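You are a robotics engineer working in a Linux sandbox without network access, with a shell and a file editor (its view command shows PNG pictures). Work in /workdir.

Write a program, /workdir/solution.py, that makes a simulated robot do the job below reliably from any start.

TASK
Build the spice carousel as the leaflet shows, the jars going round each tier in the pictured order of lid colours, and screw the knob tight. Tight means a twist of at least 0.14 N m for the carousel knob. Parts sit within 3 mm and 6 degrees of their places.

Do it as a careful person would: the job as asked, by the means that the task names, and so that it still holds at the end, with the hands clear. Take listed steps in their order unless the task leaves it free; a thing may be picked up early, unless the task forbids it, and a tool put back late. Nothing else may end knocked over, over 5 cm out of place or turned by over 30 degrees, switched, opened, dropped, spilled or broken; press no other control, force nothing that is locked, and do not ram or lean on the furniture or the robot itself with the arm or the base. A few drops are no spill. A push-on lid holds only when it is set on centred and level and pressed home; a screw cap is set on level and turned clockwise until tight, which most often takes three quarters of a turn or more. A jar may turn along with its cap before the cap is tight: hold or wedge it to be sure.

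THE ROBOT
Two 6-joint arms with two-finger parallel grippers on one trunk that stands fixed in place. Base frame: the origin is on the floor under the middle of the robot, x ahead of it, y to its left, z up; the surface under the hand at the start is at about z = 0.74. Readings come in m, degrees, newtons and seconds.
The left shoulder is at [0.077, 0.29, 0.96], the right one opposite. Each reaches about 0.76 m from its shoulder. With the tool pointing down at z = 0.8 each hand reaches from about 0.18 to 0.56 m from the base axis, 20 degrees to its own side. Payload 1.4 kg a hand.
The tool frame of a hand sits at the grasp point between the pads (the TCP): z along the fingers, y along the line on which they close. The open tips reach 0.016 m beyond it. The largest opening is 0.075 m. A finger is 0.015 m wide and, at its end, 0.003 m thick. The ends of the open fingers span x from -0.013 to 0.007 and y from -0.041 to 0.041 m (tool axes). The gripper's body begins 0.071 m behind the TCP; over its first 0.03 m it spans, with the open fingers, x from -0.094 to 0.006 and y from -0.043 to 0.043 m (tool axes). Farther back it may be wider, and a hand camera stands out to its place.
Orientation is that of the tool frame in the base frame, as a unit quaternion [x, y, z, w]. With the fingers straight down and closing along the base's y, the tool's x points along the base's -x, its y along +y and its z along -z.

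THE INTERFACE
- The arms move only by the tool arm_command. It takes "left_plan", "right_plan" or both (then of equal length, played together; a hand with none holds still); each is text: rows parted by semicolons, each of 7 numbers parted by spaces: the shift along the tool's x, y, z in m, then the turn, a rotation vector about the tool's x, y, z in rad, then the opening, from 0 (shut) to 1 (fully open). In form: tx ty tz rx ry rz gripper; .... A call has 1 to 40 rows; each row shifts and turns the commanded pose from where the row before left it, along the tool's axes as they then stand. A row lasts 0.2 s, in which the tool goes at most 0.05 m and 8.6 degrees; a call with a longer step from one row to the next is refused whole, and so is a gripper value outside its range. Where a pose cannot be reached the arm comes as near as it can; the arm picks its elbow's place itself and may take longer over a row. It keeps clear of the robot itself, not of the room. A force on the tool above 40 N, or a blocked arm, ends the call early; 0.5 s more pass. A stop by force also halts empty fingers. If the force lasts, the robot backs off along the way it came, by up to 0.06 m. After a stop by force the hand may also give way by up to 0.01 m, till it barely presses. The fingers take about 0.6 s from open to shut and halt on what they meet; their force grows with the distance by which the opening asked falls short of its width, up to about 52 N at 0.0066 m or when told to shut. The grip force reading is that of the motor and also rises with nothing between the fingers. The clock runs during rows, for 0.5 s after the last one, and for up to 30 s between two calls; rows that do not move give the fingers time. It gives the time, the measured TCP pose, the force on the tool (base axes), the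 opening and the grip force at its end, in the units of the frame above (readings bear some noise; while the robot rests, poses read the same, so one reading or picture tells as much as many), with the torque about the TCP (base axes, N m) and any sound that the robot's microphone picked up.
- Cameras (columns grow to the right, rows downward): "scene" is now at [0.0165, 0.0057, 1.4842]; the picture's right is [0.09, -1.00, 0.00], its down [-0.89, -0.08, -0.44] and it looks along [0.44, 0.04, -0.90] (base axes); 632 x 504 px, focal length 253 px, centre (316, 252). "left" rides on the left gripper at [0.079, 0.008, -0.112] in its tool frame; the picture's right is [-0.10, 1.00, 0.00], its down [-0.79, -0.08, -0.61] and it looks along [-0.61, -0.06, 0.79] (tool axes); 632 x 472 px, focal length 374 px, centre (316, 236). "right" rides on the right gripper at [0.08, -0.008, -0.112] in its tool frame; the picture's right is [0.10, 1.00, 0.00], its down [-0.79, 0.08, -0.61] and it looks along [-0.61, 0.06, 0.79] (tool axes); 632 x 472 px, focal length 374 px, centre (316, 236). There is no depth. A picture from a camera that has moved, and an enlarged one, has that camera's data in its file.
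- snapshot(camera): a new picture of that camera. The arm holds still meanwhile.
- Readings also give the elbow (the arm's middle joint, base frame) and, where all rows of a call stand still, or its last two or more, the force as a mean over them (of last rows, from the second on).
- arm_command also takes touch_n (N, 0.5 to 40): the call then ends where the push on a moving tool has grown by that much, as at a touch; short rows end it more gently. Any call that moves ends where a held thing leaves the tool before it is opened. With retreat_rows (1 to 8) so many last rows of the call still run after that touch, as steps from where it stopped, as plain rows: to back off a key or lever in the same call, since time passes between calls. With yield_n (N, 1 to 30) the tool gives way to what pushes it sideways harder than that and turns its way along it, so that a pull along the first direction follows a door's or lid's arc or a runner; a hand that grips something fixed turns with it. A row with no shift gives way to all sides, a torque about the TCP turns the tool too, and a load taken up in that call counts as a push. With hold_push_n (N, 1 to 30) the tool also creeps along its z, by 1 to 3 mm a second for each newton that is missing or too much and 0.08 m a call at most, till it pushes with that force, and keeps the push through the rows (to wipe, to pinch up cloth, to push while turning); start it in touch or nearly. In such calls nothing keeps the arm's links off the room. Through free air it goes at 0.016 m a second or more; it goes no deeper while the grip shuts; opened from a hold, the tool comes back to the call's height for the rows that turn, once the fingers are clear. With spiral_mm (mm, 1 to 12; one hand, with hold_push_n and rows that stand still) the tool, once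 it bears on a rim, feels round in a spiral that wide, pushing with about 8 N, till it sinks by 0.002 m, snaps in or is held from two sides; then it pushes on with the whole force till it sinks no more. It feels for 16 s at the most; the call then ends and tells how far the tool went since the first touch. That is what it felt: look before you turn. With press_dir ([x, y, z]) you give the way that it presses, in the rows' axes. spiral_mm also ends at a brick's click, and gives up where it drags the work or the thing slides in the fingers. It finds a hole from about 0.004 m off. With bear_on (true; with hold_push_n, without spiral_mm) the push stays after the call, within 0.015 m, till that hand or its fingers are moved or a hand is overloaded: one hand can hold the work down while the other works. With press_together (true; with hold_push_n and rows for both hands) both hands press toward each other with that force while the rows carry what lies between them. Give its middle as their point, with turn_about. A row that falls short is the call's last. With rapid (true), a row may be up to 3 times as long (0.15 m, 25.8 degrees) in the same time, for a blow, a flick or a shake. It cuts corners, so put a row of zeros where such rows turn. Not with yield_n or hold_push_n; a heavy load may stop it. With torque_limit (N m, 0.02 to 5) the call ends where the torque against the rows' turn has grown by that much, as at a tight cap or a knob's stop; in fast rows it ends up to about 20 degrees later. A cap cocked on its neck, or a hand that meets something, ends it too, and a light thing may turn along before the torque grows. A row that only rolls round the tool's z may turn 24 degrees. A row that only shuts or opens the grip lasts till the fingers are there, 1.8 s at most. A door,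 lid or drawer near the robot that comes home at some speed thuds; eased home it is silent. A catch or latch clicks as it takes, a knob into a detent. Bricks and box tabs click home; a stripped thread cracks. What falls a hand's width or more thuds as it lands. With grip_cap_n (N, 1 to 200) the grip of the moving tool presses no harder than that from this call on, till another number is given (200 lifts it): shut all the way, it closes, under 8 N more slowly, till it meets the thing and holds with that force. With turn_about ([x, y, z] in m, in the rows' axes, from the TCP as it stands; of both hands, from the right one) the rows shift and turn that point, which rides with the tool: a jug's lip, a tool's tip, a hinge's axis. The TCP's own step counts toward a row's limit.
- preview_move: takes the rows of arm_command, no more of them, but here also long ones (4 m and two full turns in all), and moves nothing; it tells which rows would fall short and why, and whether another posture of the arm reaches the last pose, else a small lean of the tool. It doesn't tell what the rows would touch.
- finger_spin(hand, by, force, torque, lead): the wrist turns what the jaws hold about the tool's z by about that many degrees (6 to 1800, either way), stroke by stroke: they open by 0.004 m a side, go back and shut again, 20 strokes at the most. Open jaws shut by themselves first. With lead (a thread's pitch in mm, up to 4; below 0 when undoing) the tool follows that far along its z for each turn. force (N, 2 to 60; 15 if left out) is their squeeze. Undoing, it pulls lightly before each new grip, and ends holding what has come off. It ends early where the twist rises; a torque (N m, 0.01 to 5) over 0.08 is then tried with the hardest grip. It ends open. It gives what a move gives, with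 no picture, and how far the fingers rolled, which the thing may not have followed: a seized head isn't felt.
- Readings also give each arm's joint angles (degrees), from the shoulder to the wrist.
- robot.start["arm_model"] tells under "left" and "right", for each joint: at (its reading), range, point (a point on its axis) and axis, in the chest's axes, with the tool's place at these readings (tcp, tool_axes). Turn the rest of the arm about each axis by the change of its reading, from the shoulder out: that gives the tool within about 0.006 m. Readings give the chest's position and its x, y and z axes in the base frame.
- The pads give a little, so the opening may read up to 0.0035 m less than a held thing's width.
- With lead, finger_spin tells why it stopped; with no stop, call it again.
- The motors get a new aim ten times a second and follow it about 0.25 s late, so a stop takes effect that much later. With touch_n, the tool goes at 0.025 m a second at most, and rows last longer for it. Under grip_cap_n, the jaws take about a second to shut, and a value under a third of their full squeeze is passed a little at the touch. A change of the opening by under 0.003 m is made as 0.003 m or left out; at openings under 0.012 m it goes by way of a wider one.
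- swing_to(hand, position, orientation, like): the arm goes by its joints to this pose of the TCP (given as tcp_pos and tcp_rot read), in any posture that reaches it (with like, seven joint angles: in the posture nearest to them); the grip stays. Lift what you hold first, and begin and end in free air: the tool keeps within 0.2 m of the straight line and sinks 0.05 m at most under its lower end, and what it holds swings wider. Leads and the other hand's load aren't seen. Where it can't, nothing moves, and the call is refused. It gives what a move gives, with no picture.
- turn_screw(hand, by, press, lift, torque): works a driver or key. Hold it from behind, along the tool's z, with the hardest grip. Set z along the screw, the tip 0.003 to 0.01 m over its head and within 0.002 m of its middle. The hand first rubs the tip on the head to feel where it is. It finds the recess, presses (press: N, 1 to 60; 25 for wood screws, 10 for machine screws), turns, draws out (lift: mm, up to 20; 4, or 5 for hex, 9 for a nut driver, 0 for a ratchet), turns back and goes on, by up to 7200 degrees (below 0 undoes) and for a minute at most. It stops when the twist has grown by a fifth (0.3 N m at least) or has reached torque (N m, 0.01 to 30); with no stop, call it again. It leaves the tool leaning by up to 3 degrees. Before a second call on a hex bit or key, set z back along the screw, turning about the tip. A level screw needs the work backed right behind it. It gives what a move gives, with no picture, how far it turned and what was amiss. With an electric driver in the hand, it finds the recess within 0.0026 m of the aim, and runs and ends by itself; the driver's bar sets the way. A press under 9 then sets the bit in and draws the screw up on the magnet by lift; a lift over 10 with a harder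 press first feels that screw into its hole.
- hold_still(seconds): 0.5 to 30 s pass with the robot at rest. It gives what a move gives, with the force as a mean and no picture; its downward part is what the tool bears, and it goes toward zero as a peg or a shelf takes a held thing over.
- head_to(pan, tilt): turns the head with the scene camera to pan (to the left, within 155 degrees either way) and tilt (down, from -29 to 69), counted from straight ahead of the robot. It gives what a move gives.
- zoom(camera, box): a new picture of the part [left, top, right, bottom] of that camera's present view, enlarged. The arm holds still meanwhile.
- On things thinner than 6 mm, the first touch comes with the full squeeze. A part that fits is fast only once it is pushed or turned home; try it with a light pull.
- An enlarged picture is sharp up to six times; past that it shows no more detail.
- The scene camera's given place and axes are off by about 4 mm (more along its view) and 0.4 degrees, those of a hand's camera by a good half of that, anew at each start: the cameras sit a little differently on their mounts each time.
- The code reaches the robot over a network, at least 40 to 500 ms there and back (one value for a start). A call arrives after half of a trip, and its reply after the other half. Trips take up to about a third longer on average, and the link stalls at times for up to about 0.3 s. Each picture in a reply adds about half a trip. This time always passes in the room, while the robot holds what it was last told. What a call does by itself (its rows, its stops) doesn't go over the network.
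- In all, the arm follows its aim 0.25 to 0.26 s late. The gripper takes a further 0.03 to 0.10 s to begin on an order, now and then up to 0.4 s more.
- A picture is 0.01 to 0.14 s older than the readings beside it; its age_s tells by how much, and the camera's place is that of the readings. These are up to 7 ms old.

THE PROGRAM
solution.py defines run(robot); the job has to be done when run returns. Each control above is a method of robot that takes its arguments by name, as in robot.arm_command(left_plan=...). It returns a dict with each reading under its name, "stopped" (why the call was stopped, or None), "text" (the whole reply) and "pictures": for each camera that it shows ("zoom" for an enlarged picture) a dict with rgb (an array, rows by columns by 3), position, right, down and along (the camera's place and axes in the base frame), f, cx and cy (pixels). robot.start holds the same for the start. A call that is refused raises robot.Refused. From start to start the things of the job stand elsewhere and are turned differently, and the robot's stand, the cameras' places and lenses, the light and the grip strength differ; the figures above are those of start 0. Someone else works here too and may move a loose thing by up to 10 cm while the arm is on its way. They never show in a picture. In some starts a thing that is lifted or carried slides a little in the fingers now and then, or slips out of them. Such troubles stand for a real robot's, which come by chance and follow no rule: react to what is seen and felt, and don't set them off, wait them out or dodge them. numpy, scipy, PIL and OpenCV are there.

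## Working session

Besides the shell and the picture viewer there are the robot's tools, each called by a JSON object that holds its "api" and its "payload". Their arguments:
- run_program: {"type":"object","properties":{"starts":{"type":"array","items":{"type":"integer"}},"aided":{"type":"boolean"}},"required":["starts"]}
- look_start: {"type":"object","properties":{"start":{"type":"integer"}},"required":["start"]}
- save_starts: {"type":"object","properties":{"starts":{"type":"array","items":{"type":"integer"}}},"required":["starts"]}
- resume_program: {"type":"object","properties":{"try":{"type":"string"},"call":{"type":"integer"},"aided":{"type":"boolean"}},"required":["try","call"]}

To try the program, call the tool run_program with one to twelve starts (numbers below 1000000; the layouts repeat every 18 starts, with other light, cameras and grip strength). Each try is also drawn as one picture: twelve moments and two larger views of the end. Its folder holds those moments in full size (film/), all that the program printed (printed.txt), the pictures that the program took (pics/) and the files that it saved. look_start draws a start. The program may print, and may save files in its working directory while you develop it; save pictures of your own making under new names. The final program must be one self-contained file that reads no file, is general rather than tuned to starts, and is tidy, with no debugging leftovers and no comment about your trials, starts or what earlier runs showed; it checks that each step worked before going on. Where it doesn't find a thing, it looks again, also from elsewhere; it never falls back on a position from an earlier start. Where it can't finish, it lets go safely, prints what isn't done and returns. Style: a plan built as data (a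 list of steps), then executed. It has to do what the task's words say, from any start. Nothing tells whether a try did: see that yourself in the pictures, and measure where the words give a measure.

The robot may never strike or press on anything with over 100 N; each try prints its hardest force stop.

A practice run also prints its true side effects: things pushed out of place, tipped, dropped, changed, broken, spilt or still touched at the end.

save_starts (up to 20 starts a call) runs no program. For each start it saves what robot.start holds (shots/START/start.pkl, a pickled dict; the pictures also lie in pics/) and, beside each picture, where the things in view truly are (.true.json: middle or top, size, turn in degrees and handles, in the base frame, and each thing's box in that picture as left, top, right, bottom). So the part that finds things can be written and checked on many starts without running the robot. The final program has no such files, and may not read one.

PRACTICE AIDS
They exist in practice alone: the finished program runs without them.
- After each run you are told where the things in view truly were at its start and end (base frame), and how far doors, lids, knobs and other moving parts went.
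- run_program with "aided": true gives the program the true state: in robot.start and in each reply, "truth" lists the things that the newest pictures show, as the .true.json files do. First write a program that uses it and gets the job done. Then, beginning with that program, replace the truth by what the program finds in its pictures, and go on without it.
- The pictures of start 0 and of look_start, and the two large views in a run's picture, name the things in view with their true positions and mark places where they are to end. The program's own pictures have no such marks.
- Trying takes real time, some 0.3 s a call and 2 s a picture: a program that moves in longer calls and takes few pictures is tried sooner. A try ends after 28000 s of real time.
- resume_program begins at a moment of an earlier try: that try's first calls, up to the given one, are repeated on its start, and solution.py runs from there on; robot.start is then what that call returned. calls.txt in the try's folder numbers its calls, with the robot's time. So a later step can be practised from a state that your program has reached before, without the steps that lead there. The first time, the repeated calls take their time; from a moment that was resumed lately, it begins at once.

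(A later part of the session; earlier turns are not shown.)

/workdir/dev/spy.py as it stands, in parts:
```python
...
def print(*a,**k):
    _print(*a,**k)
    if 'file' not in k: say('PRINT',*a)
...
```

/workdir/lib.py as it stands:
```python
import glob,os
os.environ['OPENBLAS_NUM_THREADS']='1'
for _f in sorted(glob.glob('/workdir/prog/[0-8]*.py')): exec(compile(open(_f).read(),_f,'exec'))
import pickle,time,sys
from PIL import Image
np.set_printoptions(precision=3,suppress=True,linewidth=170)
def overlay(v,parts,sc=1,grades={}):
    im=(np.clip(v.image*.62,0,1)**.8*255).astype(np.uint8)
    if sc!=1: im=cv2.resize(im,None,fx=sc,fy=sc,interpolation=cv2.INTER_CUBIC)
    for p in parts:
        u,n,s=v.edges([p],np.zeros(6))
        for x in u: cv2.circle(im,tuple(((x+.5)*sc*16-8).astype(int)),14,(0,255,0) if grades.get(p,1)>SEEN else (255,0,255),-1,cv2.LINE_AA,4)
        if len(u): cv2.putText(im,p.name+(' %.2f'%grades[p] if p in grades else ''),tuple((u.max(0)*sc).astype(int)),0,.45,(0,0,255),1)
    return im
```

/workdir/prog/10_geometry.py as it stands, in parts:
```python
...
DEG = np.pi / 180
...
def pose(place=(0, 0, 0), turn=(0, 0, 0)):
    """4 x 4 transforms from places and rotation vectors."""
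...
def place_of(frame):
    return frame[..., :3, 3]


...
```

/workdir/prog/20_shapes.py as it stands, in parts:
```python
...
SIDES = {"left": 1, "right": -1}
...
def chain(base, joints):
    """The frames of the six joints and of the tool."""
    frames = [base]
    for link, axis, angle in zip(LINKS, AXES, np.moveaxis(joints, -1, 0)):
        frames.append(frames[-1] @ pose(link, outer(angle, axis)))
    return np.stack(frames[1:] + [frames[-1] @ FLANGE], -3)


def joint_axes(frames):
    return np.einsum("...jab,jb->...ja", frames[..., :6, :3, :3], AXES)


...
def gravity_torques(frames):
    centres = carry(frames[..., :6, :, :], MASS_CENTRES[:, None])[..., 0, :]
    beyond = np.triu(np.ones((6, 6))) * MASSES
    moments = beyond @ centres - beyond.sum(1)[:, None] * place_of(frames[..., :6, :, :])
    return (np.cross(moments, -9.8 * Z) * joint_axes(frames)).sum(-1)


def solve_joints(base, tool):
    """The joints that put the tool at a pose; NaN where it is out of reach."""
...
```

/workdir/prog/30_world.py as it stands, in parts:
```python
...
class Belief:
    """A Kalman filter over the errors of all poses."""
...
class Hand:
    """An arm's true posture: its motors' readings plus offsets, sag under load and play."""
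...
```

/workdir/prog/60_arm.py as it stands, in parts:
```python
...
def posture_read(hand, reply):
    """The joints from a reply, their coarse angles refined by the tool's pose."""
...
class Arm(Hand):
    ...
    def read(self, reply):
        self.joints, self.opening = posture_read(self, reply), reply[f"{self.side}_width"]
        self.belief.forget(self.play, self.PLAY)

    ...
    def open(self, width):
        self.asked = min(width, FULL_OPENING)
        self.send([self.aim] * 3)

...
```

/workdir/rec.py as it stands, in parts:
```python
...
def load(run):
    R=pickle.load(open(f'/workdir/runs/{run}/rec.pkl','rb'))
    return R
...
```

```bash
cd /workdir && cat rec.py; cat > t32.py <<'E'
exec(open('rec.py').read())
def calls(run):
    R=pickle.load(open(run+'/rec.pkl','rb'));b=Belief();H={s:Hand(b,s) for s in SIDES}
    q={s:posture_read(H[s],R[0][3]) for s in SIDES};cmd={s:chain(H[s].base,q[s])[6] for s in SIDES}
    for n,name,k,r in R[1:]:
        if name=='swing_to':
            s=k['hand'];cmd[s]=pose(k['position'],Rotation.from_quat(k['orientation']).as_rotvec());q[s]=posture_read(H[s],r)
        if name=='arm_command':
            s='left' if 'left_plan' in k else 'right';A=[]
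            for row in k[s+'_plan'].split(';'):
                v=np.array(row.split(),float);cmd[s]=cmd[s]@pose(v[:3],v[3:6]);A.append(solve_joints(H[s].base,cmd[s]))
            q1=posture_read(H[s],r)
            yield dict(n=n,side=s,aims=np.array(A),q0=q[s],q1=q1,k=k,w=r[s+'_width'],g=r[s+'_finger_force'],tau=gravity_torques(chain(H[s].base,q1)),F=r[s+'_wrist_force'],T=r[s+'_torque'],base=H[s].base)
            q[s]=q1
if __name__=='__main__':
  for run in sorted(glob.glob('runs/017_*')):
    C=list(calls(run))
    for s in SIDES:
        print(run,s)
        for j in range(6):
            rows=[]
            for c in C:
                A=c['aims']
                if c['side']!=s or c['k'].get('rapid') or len(A)<9: continue
                d=np.sign(A[-2,j]-A[-1,j]);mv=(c['q1'][j]-c['q0'][j])*d
                if abs(A[-2,j]-A[-1,j])<.1*DEG or mv<2*DEG or (A[-2,j]-A[len(A)*2//3-2,j])*d<.3*DEG: continue
                lag=(A[-2,j]-c['q1'][j])*d/DEG;held=c['g']>10
                lever=np.cross(place_of(chain(c['base'],c['q1'])[6])-place_of(chain(c['base'],c['q1'])[j]),-Z)@joint_axes(chain(c['base'],c['q1']))[j]
                rows.append((lag,1,abs(c['tau'][j]),d,d*held*lever*(c['w']>.03),d*held*lever*(.0262<c['w']<.0268)))
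            r=np.array(rows);x=np.linalg.lstsq(r[:,1:],r[:,0],rcond=1e-3)[0]
            print('  j',j,len(r),'const,tau,bias,jar,tt',x,'res %.2f'%np.std(r[:,0]-r[:,1:]@x),'raw %.2f %.2f'%(r[:,0].mean(),r[:,0].std()),'tau',r[:,2].min().round(1),r[:,2].max().round(1))
E
python3 t32.py
```

```text
exec(open('/workdir/lib.py').read())
NAMES={'chili':'red','paprika':'orange','turmeric':'yellow','cumin':'brown','pepper':'black','garlic':'white','oregano':'green','mint':'teal','thyme':'blue','sumac':'purple','ginger':'pink','sage':'grey'}
def tname(n):
    w=n.split()
    return NAMES.get(w[0]) or next((k for k in ('foot','turntable','collar','spacer','knob') if k in w),n)
def load(run):
    R=pickle.load(open(f'/workdir/runs/{run}/rec.pkl','rb'))
    return R
def pic(p):
    return {**p,'rgb':cv2.imdecode(p['rgb'],1) if np.ndim(p['rgb'])<3 else p['rgb']}
class _U(pickle.Unpickler):
    def persistent_load(s,i):
        return None if i=='robot' else globals()[i[4:]] if i.startswith('cls') else SHAPES[i[6:]]
def state(run,n): return _U(open(f'/workdir/runs/{run}/state_{n:04d}.pkl','rb')).load()
runs/017_start0 left
  j 0 17 const,tau,bias,jar,tt [0.666 0.    0.04  0.    0.   ] res 0.09 raw 0.65 0.10 tau 0.0 0.0
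  j 1 27 const,tau,bias,jar,tt [ 0.715  0.058 -0.171 -0.924 -1.093] res 0.24 raw 1.09 0.34 tau 3.8 12.6
  j 2 37 const,tau,bias,jar,tt [ 0.906  0.025 -0.129 -0.444 -1.688] res 0.33 raw 1.05 0.41 tau 3.3 6.0
  j 3 36 const,tau,bias,jar,tt [ 0.925  0.262 -0.063 -5.705 -9.783] res 0.22 raw 1.00 0.29 tau 0.0 0.6
  j 4 10 const,tau,bias,jar,tt [ 0.813 -0.92   0.072 -6.619 -0.027] res 0.11 raw 0.80 0.21 tau 0.0 0.1
  j 5 15 const,tau,bias,jar,tt [ 0.752 -0.     0.108  0.     0.   ] res 0.30 raw 0.72 0.32 tau 0.0 0.0
runs/017_start0 right
  j 0 17 const,tau,bias,jar,tt [ 0.586  0.    -0.008  0.     0.   ] res 0.07 raw 0.59 0.07 tau 0.0 0.0
  j 1 36 const,tau,bias,jar,tt [ 0.308  0.131 -0.177 -0.639 -1.284] res 0.15 raw 1.16 0.37 tau 2.5 11.0
  j 2 39 const,tau,bias,jar,tt [ 0.737  0.05  -0.201 -0.956 -1.217] res 0.18 raw 1.01 0.38 tau 3.5 6.0
  j 3 39 const,tau,bias,jar,tt [ 0.865  0.26  -0.034 -4.778 -6.523] res 0.17 raw 0.99 0.27 tau 0.0 0.9
  j 4 13 const,tau,bias,jar,tt [ 0.666  1.47  -0.041 -5.47   0.   ] res 0.11 raw 0.82 0.23 tau 0.0 0.4
  j 5 15 const,tau,bias,jar,tt [ 0.937  0.     0.034 -0.     0.   ] res 0.16 raw 0.95 0.16 tau 0.0 0.0
runs/017_start3 left
  j 0 11 const,tau,bias,jar,tt [ 0.547  0.    -0.008  0.     0.   ] res 0.08 raw 0.55 0.08 tau 0.0 0.0
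  j 1 20 const,tau,bias,jar,tt [ 0.501  0.102 -0.238 -0.438  0.   ] res 0.33 raw 1.27 0.41 tau 3.8 12.2
  j 2 26 const,tau,bias,jar,tt [ 0.038  0.153 -0.162 -0.306  0.   ] res 0.43 raw 0.90 0.48 tau 3.9 6.1
  j 3 27 const,tau,bias,jar,tt [ 0.741  0.151 -0.225 -1.952  0.   ] res 0.41 raw 0.81 0.49 tau 0.0 1.0
  j 4 6 const,tau,bias,jar,tt [ 0.729  0.609  0.099 -9.495  0.   ] res 0.06 raw 0.98 0.31 tau 0.0 0.3
  j 5 8 const,tau,bias,jar,tt [ 0.761  0.     0.027 -0.     0.   ] res 0.14 raw 0.75 0.14 tau 0.0 0.0
runs/017_start3 right
  j 0 16 const,tau,bias,jar,tt [0.31  0.    0.046 0.    0.   ] res 0.11 raw 0.32 0.12 tau 0.0 0.0
  j 1 40 const,tau,bias,jar,tt [ 0.356  0.12  -0.244 -0.31   0.021] res 0.26 raw 1.29 0.41 tau 3.4 12.0
  j 2 49 const,tau,bias,jar,tt [ 0.598  0.065 -0.197 -0.854 -1.741] res 0.34 raw 0.96 0.47 tau 3.6 6.0
  j 3 48 const,tau,bias,jar,tt [ 0.829  0.216 -0.046 -3.808 -1.365] res 0.27 raw 0.92 0.33 tau 0.0 0.9
  j 4 9 const,tau,bias,jar,tt [ 0.79   0.814 -0.107 -8.619  0.124] res 0.15 raw 1.10 0.45 tau 0.0 0.4
  j 5 14 const,tau,bias,jar,tt [ 0.992 -0.    -0.036  0.    -0.   ] res 0.18 raw 0.99 0.18 tau 0.0 0.0
runs/017_start5 left
  j 0 23 const,tau,bias,jar,tt [ 0.502  0.    -0.006  0.     0.   ] res 0.13 raw 0.50 0.13 tau 0.0 0.0
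  j 1 40 const,tau,bias,jar,tt [ 0.368  0.122 -0.191 -0.927 -1.905] res 0.19 raw 1.19 0.43 tau 3.1 11.0
  j 2 45 const,tau,bias,jar,tt [ 0.467  0.111 -0.239 -0.156 -0.622] res 0.25 raw 1.05 0.38 tau 3.6 6.2
  j 3 42 const,tau,bias,jar,tt [  0.856   0.383  -0.     -5.43  -11.688] res 0.23 raw 1.04 0.33 tau 0.0 1.0
  j 4 15 const,tau,bias,jar,tt [ 0.756  0.92  -0.019 -6.707 -0.012] res 0.10 raw 0.85 0.18 tau 0.0 0.3
  j 5 20 const,tau,bias,jar,tt [ 0.938  0.     0.017 -0.     0.   ] res 0.20 raw 0.94 0.20 tau 0.0 0.0
runs/017_start5 right
  j 0 20 const,tau,bias,jar,tt [ 0.597  0.    -0.017  0.     0.   ] res 0.14 raw 0.59 0.14 tau 0.0 0.0
  j 1 34 const,tau,bias,jar,tt [ 0.184  0.15  -0.212 -0.433  0.   ] res 0.26 raw 1.29 0.44 tau 3.0 13.6
  j 2 40 const,tau,bias,jar,tt [-0.13   0.21  -0.217 -0.407  0.   ] res 0.38 raw 1.05 0.48 tau 4.4 6.2
  j 3 38 const,tau,bias,jar,tt [ 0.703  0.522 -0.056 -4.317  0.   ] res 0.43 raw 0.99 0.51 tau 0.1 1.0
  j 4 13 const,tau,bias,jar,tt [ 0.657  1.797 -0.029  2.093  0.   ] res 0.16 raw 0.76 0.19 tau 0.0 0.2
  j 5 19 const,tau,bias,jar,tt [ 0.817 -0.     0.055  1.556  0.   ] res 0.22 raw 0.82 0.23 tau 0.0 0.0
```

```bash
cd /workdir && grep -n "===\|PRINT\|choice\|search" runs/017_start3/dev.txt runs/017_start5/dev.txt | cut -c11-200
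```

```text
tart3/dev.txt:9:#15 search found [('foot', [417.0, -55.0], ''), ('collar', [299.0, -115.0], ''), ('turntable', [458.0, -447.0], ''), ('white', [350.0, 141.0], ''), ('black', [490.0, -279.0],
tart3/dev.txt:33:=== state at call 29 ('thread', 'collar') t=64 cpu=11
tart3/dev.txt:34:   choice collar right cost 0.32 tilt 20 head 50 lift 90
tart3/dev.txt:91:=== state at call 59 ('thread', 'turntable') t=124 cpu=18
tart3/dev.txt:92:   choice turntable left cost 0.42 tilt 30 head 6 lift 90
tart3/dev.txt:176:=== state at call 103 ('load', 'white') t=218 cpu=28
tart3/dev.txt:177:   choice white left cost 0.60 tilt 45 head -50 lift 90
tart3/dev.txt:226:=== state at call 129 ('load', 'black') t=277 cpu=36
tart3/dev.txt:227:   choice black right cost 0.71 tilt 10 head 0 lift 90
tart3/dev.txt:243:PRINT load black: the black part has been moved
tart3/dev.txt:251:#149 search found [('black', [537.0, -313.0], '')] missing []
tart3/dev.txt:252:   choice black right cost 0.83 tilt 45 head 40 lift 90
tart3/dev.txt:289:=== state at call 169 ('load', 'brown') t=355 cpu=43
tart3/dev.txt:290:   choice brown right cost 0.45 tilt 40 head -70 lift 90
tart3/dev.txt:342:PRINT load brown: the brown jar did not go into its ring
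tart3/dev.txt:370:=== state at call 211 ('load', 'yellow') t=452 cpu=50
tart3/dev.txt:371:   choice yellow right cost 0.57 tilt 40 head -270 lift 90
tart3/dev.txt:424:=== state at call 239 ('load', 'orange') t=513 cpu=56
tart3/dev.txt:425:   choice orange right cost 0.53 tilt 10 head 10 lift 90
tart3/dev.txt:470:=== state at call 263 ('load', 'red') t=565 cpu=61
tart3/dev.txt:471:   choice red left cost 1.15 tilt 35 head 0 lift 90
tart3/dev.txt:519:=== state at call 289 ('thread', 'spacer') t=630 cpu=67
tart3/dev.txt:520:   choice spacer left cost 0.43 tilt 30 head -80 lift 90
tart3/dev.txt:581:=== state at call 321 ('thread', 'turntable') t=693 cpu=75
tart3/dev.txt:582:   choice turntable right cost 0.23 tilt 20 head -20 lift 90
tart3/dev.txt:644:=== state at call 354 ('thread', 'collar') t=763 cpu=81
tart3/dev.txt:645:   choice collar right cost 1.12 tilt 20 head 80 lift 90
tart3/dev.txt:694:=== state at call 380 end t=812 cpu=87
tart3/dev.txt:695:PRINT calls 380 t 812.5 cpu 87
tart5/dev.txt:9:#15 search found [('foot', [417.0, 46.0], ''), ('collar', [270.0, 124.0], ''), ('turntable', [398.0, -418.0], ''), ('white', [589.0, 241.0], ''), ('black', [578.0, -305.0], '
tart5/dev.txt:33:=== state at call 29 ('thread', 'collar') t=59 cpu=11
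tart5/dev.txt:34:   choice collar left cost 0.34 tilt 20 head -0 lift 90
tart5/dev.txt:76:=== state at call 52 ('thread', 'turntable') t=109 cpu=16
tart5/dev.txt:77:   choice turntable left cost 0.31 tilt 20 head 20 lift 90
tart5/dev.txt:146:=== state at call 88 ('load', 'white') t=181 cpu=24
tart5/dev.txt:147:   choice white left cost 0.62 tilt 40 head -10 lift 90
tart5/dev.txt:200:=== state at call 116 ('load', 'black') t=236 cpu=28
tart5/dev.txt:201:   choice black right cost 0.97 tilt 15 head 0 lift 90
tart5/dev.txt:238:PRINT load black: a pose is out of reach
tart5/dev.txt:274:=== state at call 155 ('load', 'brown') t=319 cpu=36
tart5/dev.txt:280:#165 search found [('teal', [453.0, 209.0], '')] missing []
tart5/dev.txt:281:   choice brown right cost 0.54 tilt 40 head 30 lift 90
tart5/dev.txt:330:=== state at call 191 ('load', 'yellow') t=382 cpu=42
tart5/dev.txt:331:   choice yellow right cost 0.49 tilt 40 head 50 lift 90
tart5/dev.txt:386:PRINT load yellow: the yellow part is not seen in its place
tart5/dev.txt:392:#230 search found [('orange', [521.0, -113.0], ''), ('pink', [585.0, 347.0], ''), ('teal', [453.0, 209.0], '')] missing ['yellow']
tart5/dev.txt:400:#234 search found [('collar', [265.0, 124.0], ''), ('green', [253.0, -211.0], '')] missing ['yellow']
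tart5/dev.txt:406:#237 search found [] missing ['yellow']
tart5/dev.txt:412:#240 search found [] missing ['yellow']
tart5/dev.txt:418:#243 search found [] missing ['yellow']
tart5/dev.txt:424:#246 search found [] missing ['yellow']
tart5/dev.txt:433:#251 search found [] missing ['yellow']
tart5/dev.txt:439:#254 search found [] missing ['yellow']
tart5/dev.txt:445:#257 search found [] missing ['yellow']
tart5/dev.txt:451:#260 search found [] missing ['yellow']
tart5/dev.txt:457:#263 search found [] missing ['yellow']
tart5/dev.txt:458:PRINT load yellow: not found: yellow
tart5/dev.txt:464:#273 search found [('green', [259.0, -211.0], '')] missing ['yellow']
tart5/dev.txt:467:=== state at call 274 ('load', 'orange') t=528 cpu=65
tart5/dev.txt:468:   choice orange right cost 0.63 tilt 10 head 20 lift 90
tart5/dev.txt:513:=== state at call 298 ('load', 'red') t=585 cpu=70
tart5/dev.txt:514:   choice red left cost 1.12 tilt 30 head 70 lift 90
tart5/dev.txt:559:=== state at call 323 ('thread', 'spacer') t=640 cpu=75
tart5/dev.txt:560:   choice spacer left cost 0.29 tilt 20 head -70 lift 90
tart5/dev.txt:619:=== state at call 354 ('thread', 'turntable') t=702 cpu=82
tart5/dev.txt:620:   choice turntable right cost 0.19 tilt 25 head -14 lift 90
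tart5/dev.txt:688:=== state at call 390 ('thread', 'collar') t=774 cpu=88
tart5/dev.txt:689:   choice collar left cost 0.19 tilt 15 head -100 lift 90
tart5/dev.txt:741:=== state at call 418 end t=833 cpu=93
tart5/dev.txt:742:PRINT calls 418 t 832.6 cpu 93
```

```bash
cd /workdir; sed -n 226,252p runs/017_start3/dev.txt | cut -c1-200; echo; sed -n '228,240p;274,281p;368,400p;459,467p' runs/017_start5/dev.txt | grep -v "follow\|swing_to" | cut -c1-200
```

```text
=== state at call 129 ('load', 'black') t=277 cpu=36
   choice black right cost 0.71 tilt 10 head 0 lift 90
#130 287.5s arm_command {'left_plan': 40} F[1.1, 2.3, 2.0] T[0.04, -0.03, -0.04] w46.9 g0 
#131 288.4s arm_command {'left_plan': 1} F[-0.9, 0.8, -0.3] T[-0.03, 0.03, -0.03] w46.9 g0 
      follow left q [ 72.09 -10.2    9.92  -8.33   0.19  -0.17] err [ 0.09 -0.2  -0.08 -0.33  0.19 -0.17] mm [-0.54  1.63  0.96] band [0.53 1.14 0.89 0.82 0.93 0.77]
#132 289.4s swing_to {'hand': 'left'} F[0.1, 0.2, -0.8] T[-0.02, -0.01, 0.0] w46.9 g0 
#133 294.1s arm_command {'right_plan': 20} F[2.5, 0.9, 0.1] T[-0.04, 0.03, -0.02] w55.1 g0 
      follow right q [  2.27  39.58 -19.5  -28.8    1.52   0.22] err [ 0.26 -0.45 -0.54 -0.09  0.13 -0.31] mm [3.4  2.69 5.52] band [0.25 1.07 0.72 0.99 0.76 0.93]
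#134 295.1s swing_to {'hand': 'right'} F[3.5, 1.2, 1.6] T[0.01, 0.01, -0.02] w55.1 g0 
#135 view right: turntable 0.98 orange 0.96 black 0.91 blue 0.99 turntable 0.93 | missing []
      belief-truth foot [-0.32  0.33  0.06] tilt 0.0/0 [0.416, -0.057, 0.834] -90.0 black [0.18 1.58 0.  ] tilt 0.0/0 [0.489, -0.281, 0.774] -174.0
#136 view scene: turntable 0.98 turntable 0.98 purple 0.98 orange 0.98 grey 0.84 green 0.96 black 0.92 blue 0.96 foot 0.90 brown 0.94 | missing []
      belief-truth foot [0.57 1.32 0.07] tilt 0.0/0 [0.416, -0.057, 0.834] -90.0 black [ 0.26  1.9  -0.  ] tilt 0.0/0 [0.489, -0.281, 0.774] -174.0
#137 299.5s arm_command {'right_plan': 12} F[-4.5, -0.1, -0.3] T[0.02, -0.04, 0.01] w55.1 g0 
      follow right q [  2.08  44.44  -7.58 -46.19   1.29   0.76] err [ 0.2  -1.13  0.2  -0.57 -0.    0.21] mm [4.32 1.51 7.22] band [0.25 1.41 0.66 0.82 0.76 0.93]
#138 view right: turntable 0.90 black 0.07 orange 0.94 grey 0.99 blue 0.83 | missing ['black']
      belief-truth foot [0.55 1.42 0.09] tilt 0.0/0 [0.416, -0.057, 0.834] -90.0 black [-46.77  35.93  -0.  ] tilt 0.0/0 [0.536, -0.315, 0.774] -174.0
PRINT load black: the black part has been moved
#139 303.1s arm_command {'right_plan': 11} F[-1.1, 0.2, -1.5] T[-0.01, 0.0, -0.01] w55.1 g0 
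      follow right q [  2.08  39.38 -17.91 -30.41   1.29   0.8 ] err [ 0.02  0.06  0.16  0.2  -0.01  0.03] mm [-1.72  0.05 -1.09] band [0.25 1.42 0.71 0.76 0.76 0.93]
#140 308.3s arm_command {'right_plan': 21} F[1.3, 1.4, 1.4] T[-0.01, -0.01, -0.02] w55.1 g0 
      follow right q [-72.12 -11.31   9.82  -8.    -0.     0.5 ] err [-0.12 -1.31 -0.18 -0.   -0.    0.5 ] mm [-1.15  0.88  5.04] band [0.22 1.03 0.77 0.76 0.76 0.78]
#141 309.2s swing_to {'hand': 'right'} F[0.1, 0.4, 1.3] T[0.0, 0.02, 0.01] w55.1 g0 
#149 view scene: turntable 0.99 turntable 0.99 knob 0.89 red 0.96 purple 0.97 grey 0.88 pink 0.93 green 0.98 brown 0.95 yellow 0.95 orange 0.99 teal 0.99 blue 0.99 white 0.90 foot 0.90 spacer 0.98 col
      belief-truth foot [0.91 1.49 0.09] tilt 0.0/0 [0.416, -0.057, 0.834] -90.0 black [-46.77  35.94  -0.  ] tilt 0.0/0 [0.536, -0.315, 0.774] -174.0
#149 search found [('black', [537.0, -313.0], '')] missing []
   choice black right cost 0.83 tilt 45 head 40 lift 90

      belief-truth foot [ 0.27  1.95 -0.3 ] tilt 0.0/0 [0.416, 0.042, 0.834] -94.0 black [5.52 3.39 1.41] tilt 1.6/1 [0.571, -0.308, 0.86] 96.0
#132 277.2s arm_command {'right_plan': 21} F[-1.7, -1.4, -1.0] T[0.03, 0.01, -0.03] w38.8 g28 
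#134 view right: turntable 0.72 orange 0.92 white 0.62 black 0.91 yellow 0.70 brown 0.95 foot 0.77 | missing []
      belief-truth foot [-1.39  5.8  -0.31] tilt 0.0/0 [0.416, 0.042, 0.834] -94.0 black [ 1.82  3.89 -1.34] tilt 0.9/0 [0.459, 0.038, 0.836] 78.0
#135 281.4s arm_command {'right_plan': 9} F[0.5, -0.7, 0.2] T[0.01, -0.03, 0.02] w38.8 g28 
#136 view right: turntable 0.73 black 0.83 orange 0.83 white 0.45 brown 0.82 foot 0.91 yellow 0.52 | missing []
      belief-truth foot [ 6.96  4.07 -0.31] tilt 0.0/0 [0.416, 0.042, 0.834] -94.0 black [ 6.22  2.99 -1.97] tilt 1.1/2 [0.467, 0.045, 0.839] 77.0
PRINT load black: a pose is out of reach
#137 283.8s arm_command {'right_plan': 5, 'grip_cap_n': 30} F[1.3, -0.2, -0.4] T[-0.04, 0.0, 0.02] w38.8 g28 
#138 285.4s arm_command {'right_plan': 5} F[0.1, -0.6, -1.4] T[0.02, 0.02, -0.04] w38.8 g28 
=== state at call 155 ('load', 'brown') t=319 cpu=36
#156 326.6s arm_command {'right_plan': 33} F[-0.1, 1.0, 2.3] T[-0.05, -0.01, 0.02] w46.9 g0 
#165 view scene: turntable 0.98 turntable 0.94 yellow 0.96 grey 0.89 green 0.88 purple 0.98 brown 0.96 orange 0.99 blue 0.86 red 0.97 pink 0.96 knob 0.84 white 0.94 spacer 1.00 foot 0.88 collar 0.94 b
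      belief-truth foot [ 0.8   3.95 -0.22] tilt 0.0/0 [0.416, 0.042, 0.834] -94.0 black [-0.63  3.08  0.87] tilt 0.2/2 [0.474, 0.035, 0.808] 107.0
#165 search found [('teal', [453.0, 209.0], '')] missing []
   choice brown right cost 0.54 tilt 40 head 30 lift 90
      belief-truth foot [-0.12  5.24 -0.02] tilt 0.0/0 [0.416, 0.042, 0.834] -94.0 yellow [-11.06  10.04   0.9 ] tilt 1.0/1 [0.385, -0.007, 0.824] 154.0
#212 424.3s arm_command {'right_plan': 17, 'rapid': True} F[1.2, 0.6, -1.3] T[-0.01, -0.02, -0.01] w38.1 g28 
      settle right err [-0.07  0.25  0.23  0.18  0.56  0.1 ] mm [-2.16 -1.01 -3.62] droop [-0.02  0.38  0.27  0.31  0.17 -0.05]
#213 view right: turntable 0.49 yellow 0.79 pink 0.47 brown 0.42 white 0.48 | missing ['orange', 'teal']
      belief-truth foot [-0.12  5.24 -0.02] tilt 0.0/0 [0.416, 0.042, 0.834] -94.0 yellow [-10.04   9.96   2.04] tilt 0.6/1 [0.389, -0.01, 0.821] 154.0
#214 428.8s arm_command {'right_plan': 17, 'rapid': True} F[-0.1, 0.7, -1.1] T[0.03, 0.01, -0.02] w38.1 g28 
      settle right err [ 0.03 -0.02  0.09  0.19  0.18  0.22] mm [-1.1  -0.4  -0.82] droop [-0.01  0.38  0.32  0.41  0.26  0.06]
#215 view right: turntable 0.42 yellow 0.84 pink 0.47 brown 0.43 white 0.43 | missing ['orange', 'teal']
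      belief-truth foot [-0.12  5.24 -0.02] tilt 0.0/0 [0.416, 0.042, 0.834] -94.0 yellow [-10.74  10.53   1.67] tilt 0.4/1 [0.391, -0.01, 0.824] 154.0
#216 433.3s arm_command {'right_plan': 17, 'rapid': True} F[0.4, 0.3, -0.2] T[0.06, 0.05, 0.03] w38.1 g28 
      settle right err [ 0.08 -0.37 -0.04  0.47  0.22 -0.29] mm [-1.25  0.66  1.84] droop [-0.01  0.38  0.32  0.41  0.26  0.06]
#217 434.7s arm_command {'right_plan': 3} F[0.2, -0.5, 0.1] T[-0.01, 0.04, -0.02] w47.3 g0 
#218 437.8s arm_command {'right_plan': 12} F[0.5, 0.2, -1.0] T[-0.06, 0.03, 0.04] w47.3 g0 
#219 view right: turntable 0.39 brown 0.34 black 0.34 pink 0.36 foot 0.86 white 0.45 yellow 0.38 | missing ['orange', 'pink', 'teal']
      belief-truth foot [-2.22 15.67 -0.03] tilt 0.0/0 [0.416, 0.042, 0.834] -94.0 yellow [-12.35  20.51   0.52] tilt 0.5/1 [0.392, -0.009, 0.809] 154.0
#220 view scene: turntable 0.49 white 0.90 yellow 0.60 foot 0.50 blue 1.00 collar 1.00 | missing ['orange', 'pink', 'teal']
      belief-truth foot [-9.22  9.4  -0.03] tilt 0.0/0 [0.416, 0.042, 0.834] -94.0 yellow [-21.42  15.84   0.53] tilt 0.5/1 [0.392, -0.009, 0.809] 154.0
PRINT load yellow: the yellow part is not seen in its place
#221 445.1s arm_command {'right_plan': 29} F[0.2, 0.6, 0.4] T[0.0, 0.0, -0.03] w47.3 g0 
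#230 view scene: turntable 0.98 turntable 0.72 grey 0.91 green 0.87 purple 0.97 blue 0.87 red 0.97 knob 0.82 white 0.41 brown 0.58 spacer 1.00 foot 0.82 collar 0.94 black 0.52 | missing ['yellow', 'or
      belief-truth foot [-4.44  3.45 -0.03] tilt 0.0/0 [0.416, 0.042, 0.834] -94.0 yellow [-21.42  15.84   0.53] tilt 0.5/1 [0.392, -0.009, 0.809] 154.0
#230 search found [('orange', [521.0, -113.0], ''), ('pink', [585.0, 347.0], ''), ('teal', [453.0, 209.0], '')] missing ['yellow']
#231 view scene: turntable 0.66 orange 0.97 knob 0.80 brown 0.55 yellow 0.53 white 0.43 black 0.52 foot 0.90 grey 0.94 blue 1.00 | missing []
      belief-truth foot [-4.41  3.3  -0.02] tilt 0.0/0 [0.416, 0.042, 0.834] -94.0 yellow [-6.25  3.05  0.49] tilt 0.5/1 [0.392, -0.009, 0.809] 154.0
#232 458.4s arm_command {'left_plan': 40} F[0.7, -1.2, 1.8] T[0.03, 0.04, 0.0] w46.9 g0 
#234 view left: turntable 0.78 blue 0.50 green 0.38 grey 0.54 collar 0.37 | missing ['collar', 'yellow', 'green']
      belief-truth foot [-4.36  3.28 -0.02] tilt 0.0/0 [0.416, 0.042, 0.834] -94.0 yellow [-6.25  3.05  0.49] tilt 0.5/1 [0.392, -0.009, 0.809] 154.0
#234 search found [('collar', [265.0, 124.0], ''), ('green', [253.0, -211.0], '')] missing ['yellow']
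#264 527.4s arm_command {'right_plan': 19} F[0.2, 1.6, -0.4] T[-0.05, 0.0, -0.05] w47.3 g0 
#273 view scene: turntable 0.98 turntable 0.86 grey 0.91 green 0.33 purple 0.98 orange 0.99 blue 0.85 red 0.97 teal 1.00 pink 0.96 knob 0.83 white 0.87 brown 0.87 black 0.87 spacer 1.00 foot 0.93 coll
      belief-truth foot [ 0.7   3.71 -0.06] tilt 0.0/0 [0.416, 0.042, 0.834] -94.0 yellow [158.   -69.   -49.62] tilt 89.4/1 [0.392, -0.009, 0.809] 154.0
#273 search found [('green', [259.0, -211.0], '')] missing ['yellow']
#274 view scene: turntable 0.90 orange 0.98 knob 0.81 white 0.81 brown 0.82 yellow 0.90 black 0.87 foot 0.96 grey 0.95 blue 1.00 | missing []
      belief-truth foot [ 0.79  3.71 -0.06] tilt 0.0/0 [0.416, 0.042, 0.834] -94.0 yellow [0.05 2.8  0.56] tilt 0.5/1 [0.392, -0.009, 0.809] 154.0
=== state at call 274 ('load', 'orange') t=528 cpu=65
```

```bash
cd /workdir && sed -n '200,232p;330,368p' runs/017_start5/dev.txt | grep -v "swing_to" | cut -c1-180; cat mont.py; cat t22.py
```

```text
=== state at call 116 ('load', 'black') t=236 cpu=28
   choice black right cost 0.97 tilt 15 head 0 lift 90
#117 245.6s arm_command {'left_plan': 36} F[-0.1, -0.8, 0.3] T[0.01, 0.01, -0.04] w46.9 g0 
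      follow left q [ 71.79 -11.07   9.87  -8.32  -0.09   0.22] err [-0.21 -1.07 -0.13 -0.32 -0.09  0.22] mm [ 1.23 -0.06  4.05] band [0.54 1.33 1.03 1.19 0.97 0.78]
#119 251.9s arm_command {'right_plan': 23} F[-3.4, 1.3, -1.0] T[0.01, 0.01, 0.04] w54.9 g0 
      follow right q [ -0.91  50.57 -39.   -31.77  -0.49  -1.63] err [ 0.02 -0.91  0.63 -0.24 -0.16 -0.06] mm [-0.52 -0.26  4.85] band [0.58 1.27 1.31 0.73 0.75 0.69]
#121 view right: black 0.90 brown 0.92 | missing []
      belief-truth foot [ 0.2   1.41 -0.29] tilt 0.0/0 [0.416, 0.042, 0.834] -94.0 black [-1.03  4.75 -0.01] tilt 0.0/0 [0.578, -0.308, 0.774] 95.0
#122 view scene: turntable 0.99 brown 0.94 black 0.91 yellow 0.98 orange 0.97 grey 0.93 | missing []
      belief-truth foot [ 0.2   1.41 -0.29] tilt 0.0/0 [0.416, 0.042, 0.834] -94.0 black [-0.44  3.41  0.  ] tilt 0.0/0 [0.578, -0.308, 0.774] 95.0
#123 256.6s arm_command {'right_plan': 12} F[-0.7, 0.1, 0.4] T[-0.01, 0.05, 0.0] w54.9 g0 
      follow right q [ -1.25  54.12 -26.61 -48.01  -0.41  -1.59] err [ 0.1  -0.55  0.45  0.42 -0.16 -0.13] mm [-2.67  0.66  2.27] band [0.58 1.43 1.18 0.85 0.75 0.69]
#124 view right: black 0.90 brown 0.91 | missing []
      belief-truth foot [ 0.22  1.59 -0.3 ] tilt 0.0/0 [0.416, 0.042, 0.834] -94.0 black [-0.35  3.31  0.  ] tilt 0.0/0 [0.578, -0.308, 0.774] 95.0
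#125 261.2s arm_command {'right_plan': 17, 'rapid': True} F[-2.5, -0.3, -0.1] T[0.01, -0.01, 0.0] w54.9 g0 
      settle right err [-0.01  0.37  0.62 -0.18  0.   -0.06] mm [-4.    0.02 -5.97] droop [-0.01  0.15  0.29 -0.11  0.03 -0.02]
#126 view right: black 0.92 brown 0.99 | missing []
      belief-truth foot [ 0.24  1.84 -0.3 ] tilt 0.0/0 [0.416, 0.042, 0.834] -94.0 black [-0.42  3.25  0.  ] tilt 0.0/0 [0.578, -0.308, 0.774] 95.0
#127 265.8s arm_command {'right_plan': 17, 'rapid': True} F[2.2, 0.6, -0.8] T[0.0, 0.03, 0.05] w54.9 g0 
      settle right err [-0.1   0.19  0.11  0.18  0.03 -0.03] mm [-2.23 -0.75 -2.3 ] droop [-0.03  0.24  0.33 -0.04  0.06 -0.  ]
#128 view right: black 0.93 brown 0.98 | missing []
      belief-truth foot [ 0.24  2.1  -0.3 ] tilt 0.0/0 [0.416, 0.042, 0.834] -94.0 black [-0.51  3.23 -0.  ] tilt 0.0/0 [0.578, -0.308, 0.774] 95.0
#129 268.6s arm_command {'right_plan': 5, 'grip_cap_n': 30} F[-3.8, -0.1, 0.6] T[-0.03, -0.05, 0.05] w38.8 g28 
#130 271.6s arm_command {'right_plan': 12} F[7.7, -0.6, -0.3] T[0.0, 0.05, 0.04] w38.8 g28 
      follow right q [ -1.28  52.94 -42.55 -29.16  -0.29  -1.48] err [-0.09  1.29 -1.18  0.85  0.01  0.04] mm [-0.38 -0.81 -5.77] band [0.58 1.43 0.82 0.59 0.75 0.69]
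#131 view right: black 0.94 brown 0.28 | missing []
      belief-truth foot [ 0.27  1.95 -0.3 ] tilt 0.0/0 [0.416, 0.042, 0.834] -94.0 black [5.52 3.39 1.41] tilt 1.6/1 [0.571, -0.308, 0.86] 96.0
#132 277.2s arm_command {'right_plan': 21} F[-1.7, -1.4, -1.0] T[0.03, 0.01, -0.03] w38.8 g28 
      follow right q [ 40.76  63.47 -57.89 -18.38 -13.49 -62.67] err [-0.03 -0.24  0.4   0.04  0.11 -0.  ] mm [-0.97 -0.79  0.19] band [0.59 1.51 0.82 0.59 0.78 0.69]
#134 view right: turntable 0.72 orange 0.92 white 0.62 black 0.91 yellow 0.70 brown 0.95 foot 0.77 | missing []
=== state at call 191 ('load', 'yellow') t=382 cpu=42
   choice yellow right cost 0.49 tilt 40 head 50 lift 90
#192 386.3s arm_command {'right_plan': 9} F[0.9, 0.3, -0.3] T[0.0, -0.01, -0.06] w54.9 g0 
      follow right q [ 24.76   4.69  35.07 -83.09  15.3   16.81] err [ 0.06 -0.22 -0.67 -0.25  0.08 -0.09] mm [3.98 2.61 6.26] band [0.62 1.42 1.28 1.24 0.79 0.77]
#194 view right: turntable 0.69 brown 0.84 orange 0.89 knob 0.77 foot 0.86 black 0.69 yellow 0.99 teal 0.97 red 0.97 purple 0.86 | missing []
      belief-truth foot [-1.15  5.62 -0.14] tilt 0.0/0 [0.416, 0.042, 0.834] -94.0 yellow [-1.76  4.82  0.  ] tilt 0.0/0 [0.416, -0.11, 0.774] -176.0
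#195 view scene: turntable 0.73 grey 0.90 blue 0.89 green 0.89 yellow 0.91 knob 0.83 brown 0.90 foot 0.80 black 0.45 white 0.40 | missing []
      belief-truth foot [-0.61  4.57 -0.12] tilt 0.0/0 [0.416, 0.042, 0.834] -94.0 yellow [-0.93  3.66  0.01] tilt 0.0/0 [0.416, -0.11, 0.774] -176.0
#196 391.4s arm_command {'right_plan': 12} F[-0.8, -0.1, 0.2] T[-0.02, 0.01, 0.0] w54.9 g0 
      follow right q [  24.51   17.3    44.6  -104.9    15.22   16.7 ] err [ 0.01 -0.1  -0.38 -0.27  0.01  0.  ] mm [3.39 1.68 3.22] band [0.62 1.45 1.39 1.16 0.79 0.77]
#197 view right: turntable 0.79 yellow 0.95 orange 0.82 grey 0.87 foot 0.94 brown 0.54 knob 0.92 black 0.48 red 0.70 | missing []
      belief-truth foot [-0.41  4.72 -0.08] tilt 0.0/0 [0.416, 0.042, 0.834] -94.0 yellow [-0.92  3.53  0.01] tilt 0.0/0 [0.416, -0.11, 0.774] -176.0
#198 396.3s arm_command {'right_plan': 17, 'rapid': True} F[0.9, 0.3, 0.1] T[-0.01, 0.03, 0.04] w54.9 g0 
      settle right err [ 0.2  -0.   -0.56 -0.23  0.43 -0.39] mm [2.91 4.68 3.46] droop [ 0.04  0.37  0.46  0.   -0.2  -0.06]
#199 view right: turntable 0.79 yellow 0.95 orange 0.79 grey 0.89 foot 0.96 brown 0.55 black 0.46 red 0.68 knob 0.97 | missing []
      belief-truth foot [-0.24  4.85 -0.06] tilt 0.0/0 [0.416, 0.042, 0.834] -94.0 yellow [-0.89  3.46  0.  ] tilt 0.0/0 [0.416, -0.11, 0.774] -176.0
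#200 401.1s arm_command {'right_plan': 17, 'rapid': True} F[0.4, 0.1, -0.4] T[-0.03, 0.03, 0.01] w54.9 g0 
      settle right err [ 0.22 -0.09 -0.55  0.25  0.21 -0.28] mm [1.76 3.47 2.88] droop [ 0.09  0.32  0.18  0.13 -0.17 -0.09]
#201 view right: turntable 0.78 yellow 0.94 orange 0.81 grey 0.93 foot 0.97 brown 0.58 black 0.42 red 0.71 knob 0.95 | missing []
      belief-truth foot [-0.06  4.98 -0.04] tilt 0.0/0 [0.416, 0.042, 0.834] -94.0 yellow [-0.77  3.4   0.  ] tilt 0.0/0 [0.416, -0.11, 0.774] -176.0
#202 405.9s arm_command {'right_plan': 17, 'rapid': True} F[0.9, 1.1, 0.0] T[-0.04, -0.01, -0.02] w54.9 g0 
      settle right err [-0.08 -0.12 -0.01  0.2   0.24 -0.24] mm [-0.41  0.29  0.6 ] droop [ 0.01  0.26  0.16  0.22 -0.11 -0.1 ]
#203 view right: turntable 0.79 grey 0.94 yellow 0.94 orange 0.86 foot 0.96 brown 0.61 red 0.62 black 0.49 purple 0.76 | missing []
      belief-truth foot [-0.03  5.07 -0.03] tilt 0.0/0 [0.416, 0.042, 0.834] -94.0 yellow [-0.78  3.41  0.01] tilt 0.0/0 [0.416, -0.11, 0.774] -176.0
#204 408.8s arm_command {'right_plan': 5, 'grip_cap_n': 30} F[-0.7, 0.2, 0.0] T[-0.03, -0.04, -0.02] w38.1 g29 
#205 411.9s arm_command {'right_plan': 12} F[0.3, -0.2, -1.4] T[0.0, 0.0, 0.05] w38.1 g29 
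      follow right q [ 24.37   4.7   36.13 -82.8   15.4   16.61] err [ 0.14  0.15 -0.12  0.31 -0.04  0.02] mm [-0.92  0.47 -0.93] band [0.62 1.5  1.36 1.07 0.79 0.77]
#206 view right: turntable 0.76 yellow 0.79 orange 0.89 foot 0.87 brown 0.72 knob 0.82 teal 1.00 purple 0.92 red 0.97 | missing []
      belief-truth foot [-0.03  5.08 -0.01] tilt 0.0/0 [0.416, 0.042, 0.834] -94.0 yellow [-2.18  1.63  0.88] tilt 0.6/0 [0.416, -0.109, 0.86] -176.0
#207 415.9s arm_command {'right_plan': 12} F[1.6, -0.7, -2.1] T[0.02, 0.02, 0.03] w38.1 g28 
      follow right q [ 49.08  10.46  20.4  -70.82 -18.39 -26.29] err [0.01 0.27 0.47 0.66 1.29 0.21] mm [-5.56 -0.88 -7.06] band [0.62 1.41 1.36 1.26 0.79 0.84]
#209 view right: turntable 0.58 yellow 0.84 teal 0.57 orange 0.41 pink 0.88 white 0.55 brown 0.60 foot 0.73 | missing ['orange']
      belief-truth foot [-0.12  5.24 -0.02] tilt 0.0/0 [0.416, 0.042, 0.834] -94.0 yellow [-7.22  3.55  1.34] tilt 1.9/2 [0.385, -0.009, 0.89] 155.0
#210 419.8s arm_command {'right_plan': 10} F[-0.3, -1.0, -0.9] T[0.0, -0.01, -0.01] w38.1 g28 
      follow right q [ 49.91  16.6   29.64 -86.78 -19.59 -26.82] err [ 0.15  0.09  0.47  0.4   0.1  -0.02] mm [-3.81 -2.32 -4.42] band [0.62 1.39 1.22 1.39 0.79 0.84]
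#211 view right: turntable 0.44 yellow 0.84 teal 0.38 pink 0.50 brown 0.39 black 0.50 white 0.35 foot 0.19 | missing ['orange', 'teal']
      belief-truth foot [-0.12  5.24 -0.02] tilt 0.0/0 [0.416, 0.042, 0.834] -94.0 yellow [-11.06  10.04   0.9 ] tilt 1.0/1 [0.385, -0.007, 0.824] 154.0
import sys
from PIL import Image, ImageDraw
def mont(files,out,cols=3,scale=1.0):
    ims=[Image.open(f).convert('RGB') for f in files]
    w=int(max(i.width for i in ims)*scale);h=int(max(i.height for i in ims)*scale)
    W=Image.new('RGB',(w*cols,h*((len(ims)+cols-1)//cols)))
    for j,i in enumerate(ims):
        i=i.resize((int(i.width*scale),int(i.height*scale)),Image.LANCZOS)
        ImageDraw.Draw(i).text((3,3),files[j].split('/')[-1],fill=(255,0,255))
        W.paste(i,((j%cols)*w,(j//cols)*h))
    W.save(out)
if __name__=='__main__':
    mont(sys.argv[4:],sys.argv[1],int(sys.argv[2]),float(sys.argv[3]))
# replay reads and looks of a run without grasps through the estimator
exec(open('/workdir/rec.py').read())
class Replay:
    def __init__(s,R): s.R=R;s.start=R[0][3];s.i=0
    def seek(s,name):
        while True:
            s.i+=1
            if s.R[s.i][1]==name:
                r=s.R[s.i][3];return {**r,'pictures':{c:pic(p) for c,p in r['pictures'].items()}}
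    def snapshot(s,camera): return s.seek('snapshot')
    def zoom(s,camera,box): return s.seek('zoom')
def replay(run,mode,every=16):
    R=load(run);rb=Replay(R);job=Job(rb);w=job.world
    for a in job.arms: a.read(R[4][3])
    picture=rb.snapshot('scene')['pictures']['scene']
    job.scene=Body(w.belief,None,camera_pose(picture),spread((3,0,4),.3));job.whole=View(w,job.scene,picture)
    pano=job.panorama();pano.calibrate(Marks(w.belief,None,PLATE_EDGE));w.leaflet=[LEAFLET.moved(pano.leaflet()[1])];job.survey()
    T0=R[0][3]['truth'];ft=next(t for t in T0 if 'foot' in t['name'])['centre'];c=0;inn=[]
    while rb.i+1<len(R):
        n,name,k,rep=R[rb.i+1]
        if 'left_tcp_pos' in rep:
            for a in job.arms:
                if k.get('hand')==a.side or a.side+'_plan' in k: a.read(rep)
        if name=='snapshot' and k['camera']!='scene':
            a=job.arms[list(SIDES).index(k['camera'])];b=a.pose();g=job.look(a);c+=1;m=w.belief.mean
            if c==4 and 'pin' in mode: w.belief.pin(job.scene.slots)
            if c>4: inn.append(np.r_[place_of(a.pose())-place_of(b),turn_of(a.pose()@inverse(b))]/spread(1,1))
            if c%every==0 or c==4:
                E=np.array([min((p.middle()[0]-t['centre'] for p in w.known() if p.name==tname(t['name'])),key=norm,default=np.zeros(3)) for t in T0 if 'knob' not in t['name']])/MM
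                print(n,a.side[0],'min %.2f'%min(g.values(),default=0),len(w.missing()),'foot',((w.foot.middle()[0]-ft)/MM).round(1),'parts',np.median(E,0).round(1),np.median(abs(E-np.median(E,0)),0).round(1),'stand',(m[a.stand.slots]/spread(1,1)).round(1),'off',(m[a.offsets]/DEG).round(1))
        else: rb.i+=1
    inn=np.array(inn);print('innov rms',np.sqrt((inn**2).mean(0)),'max',abs(inn).max(0))
    return job
if __name__=='__main__':
    np.set_printoptions(linewidth=220)
    replay(sys.argv[1],sys.argv[2:])
```

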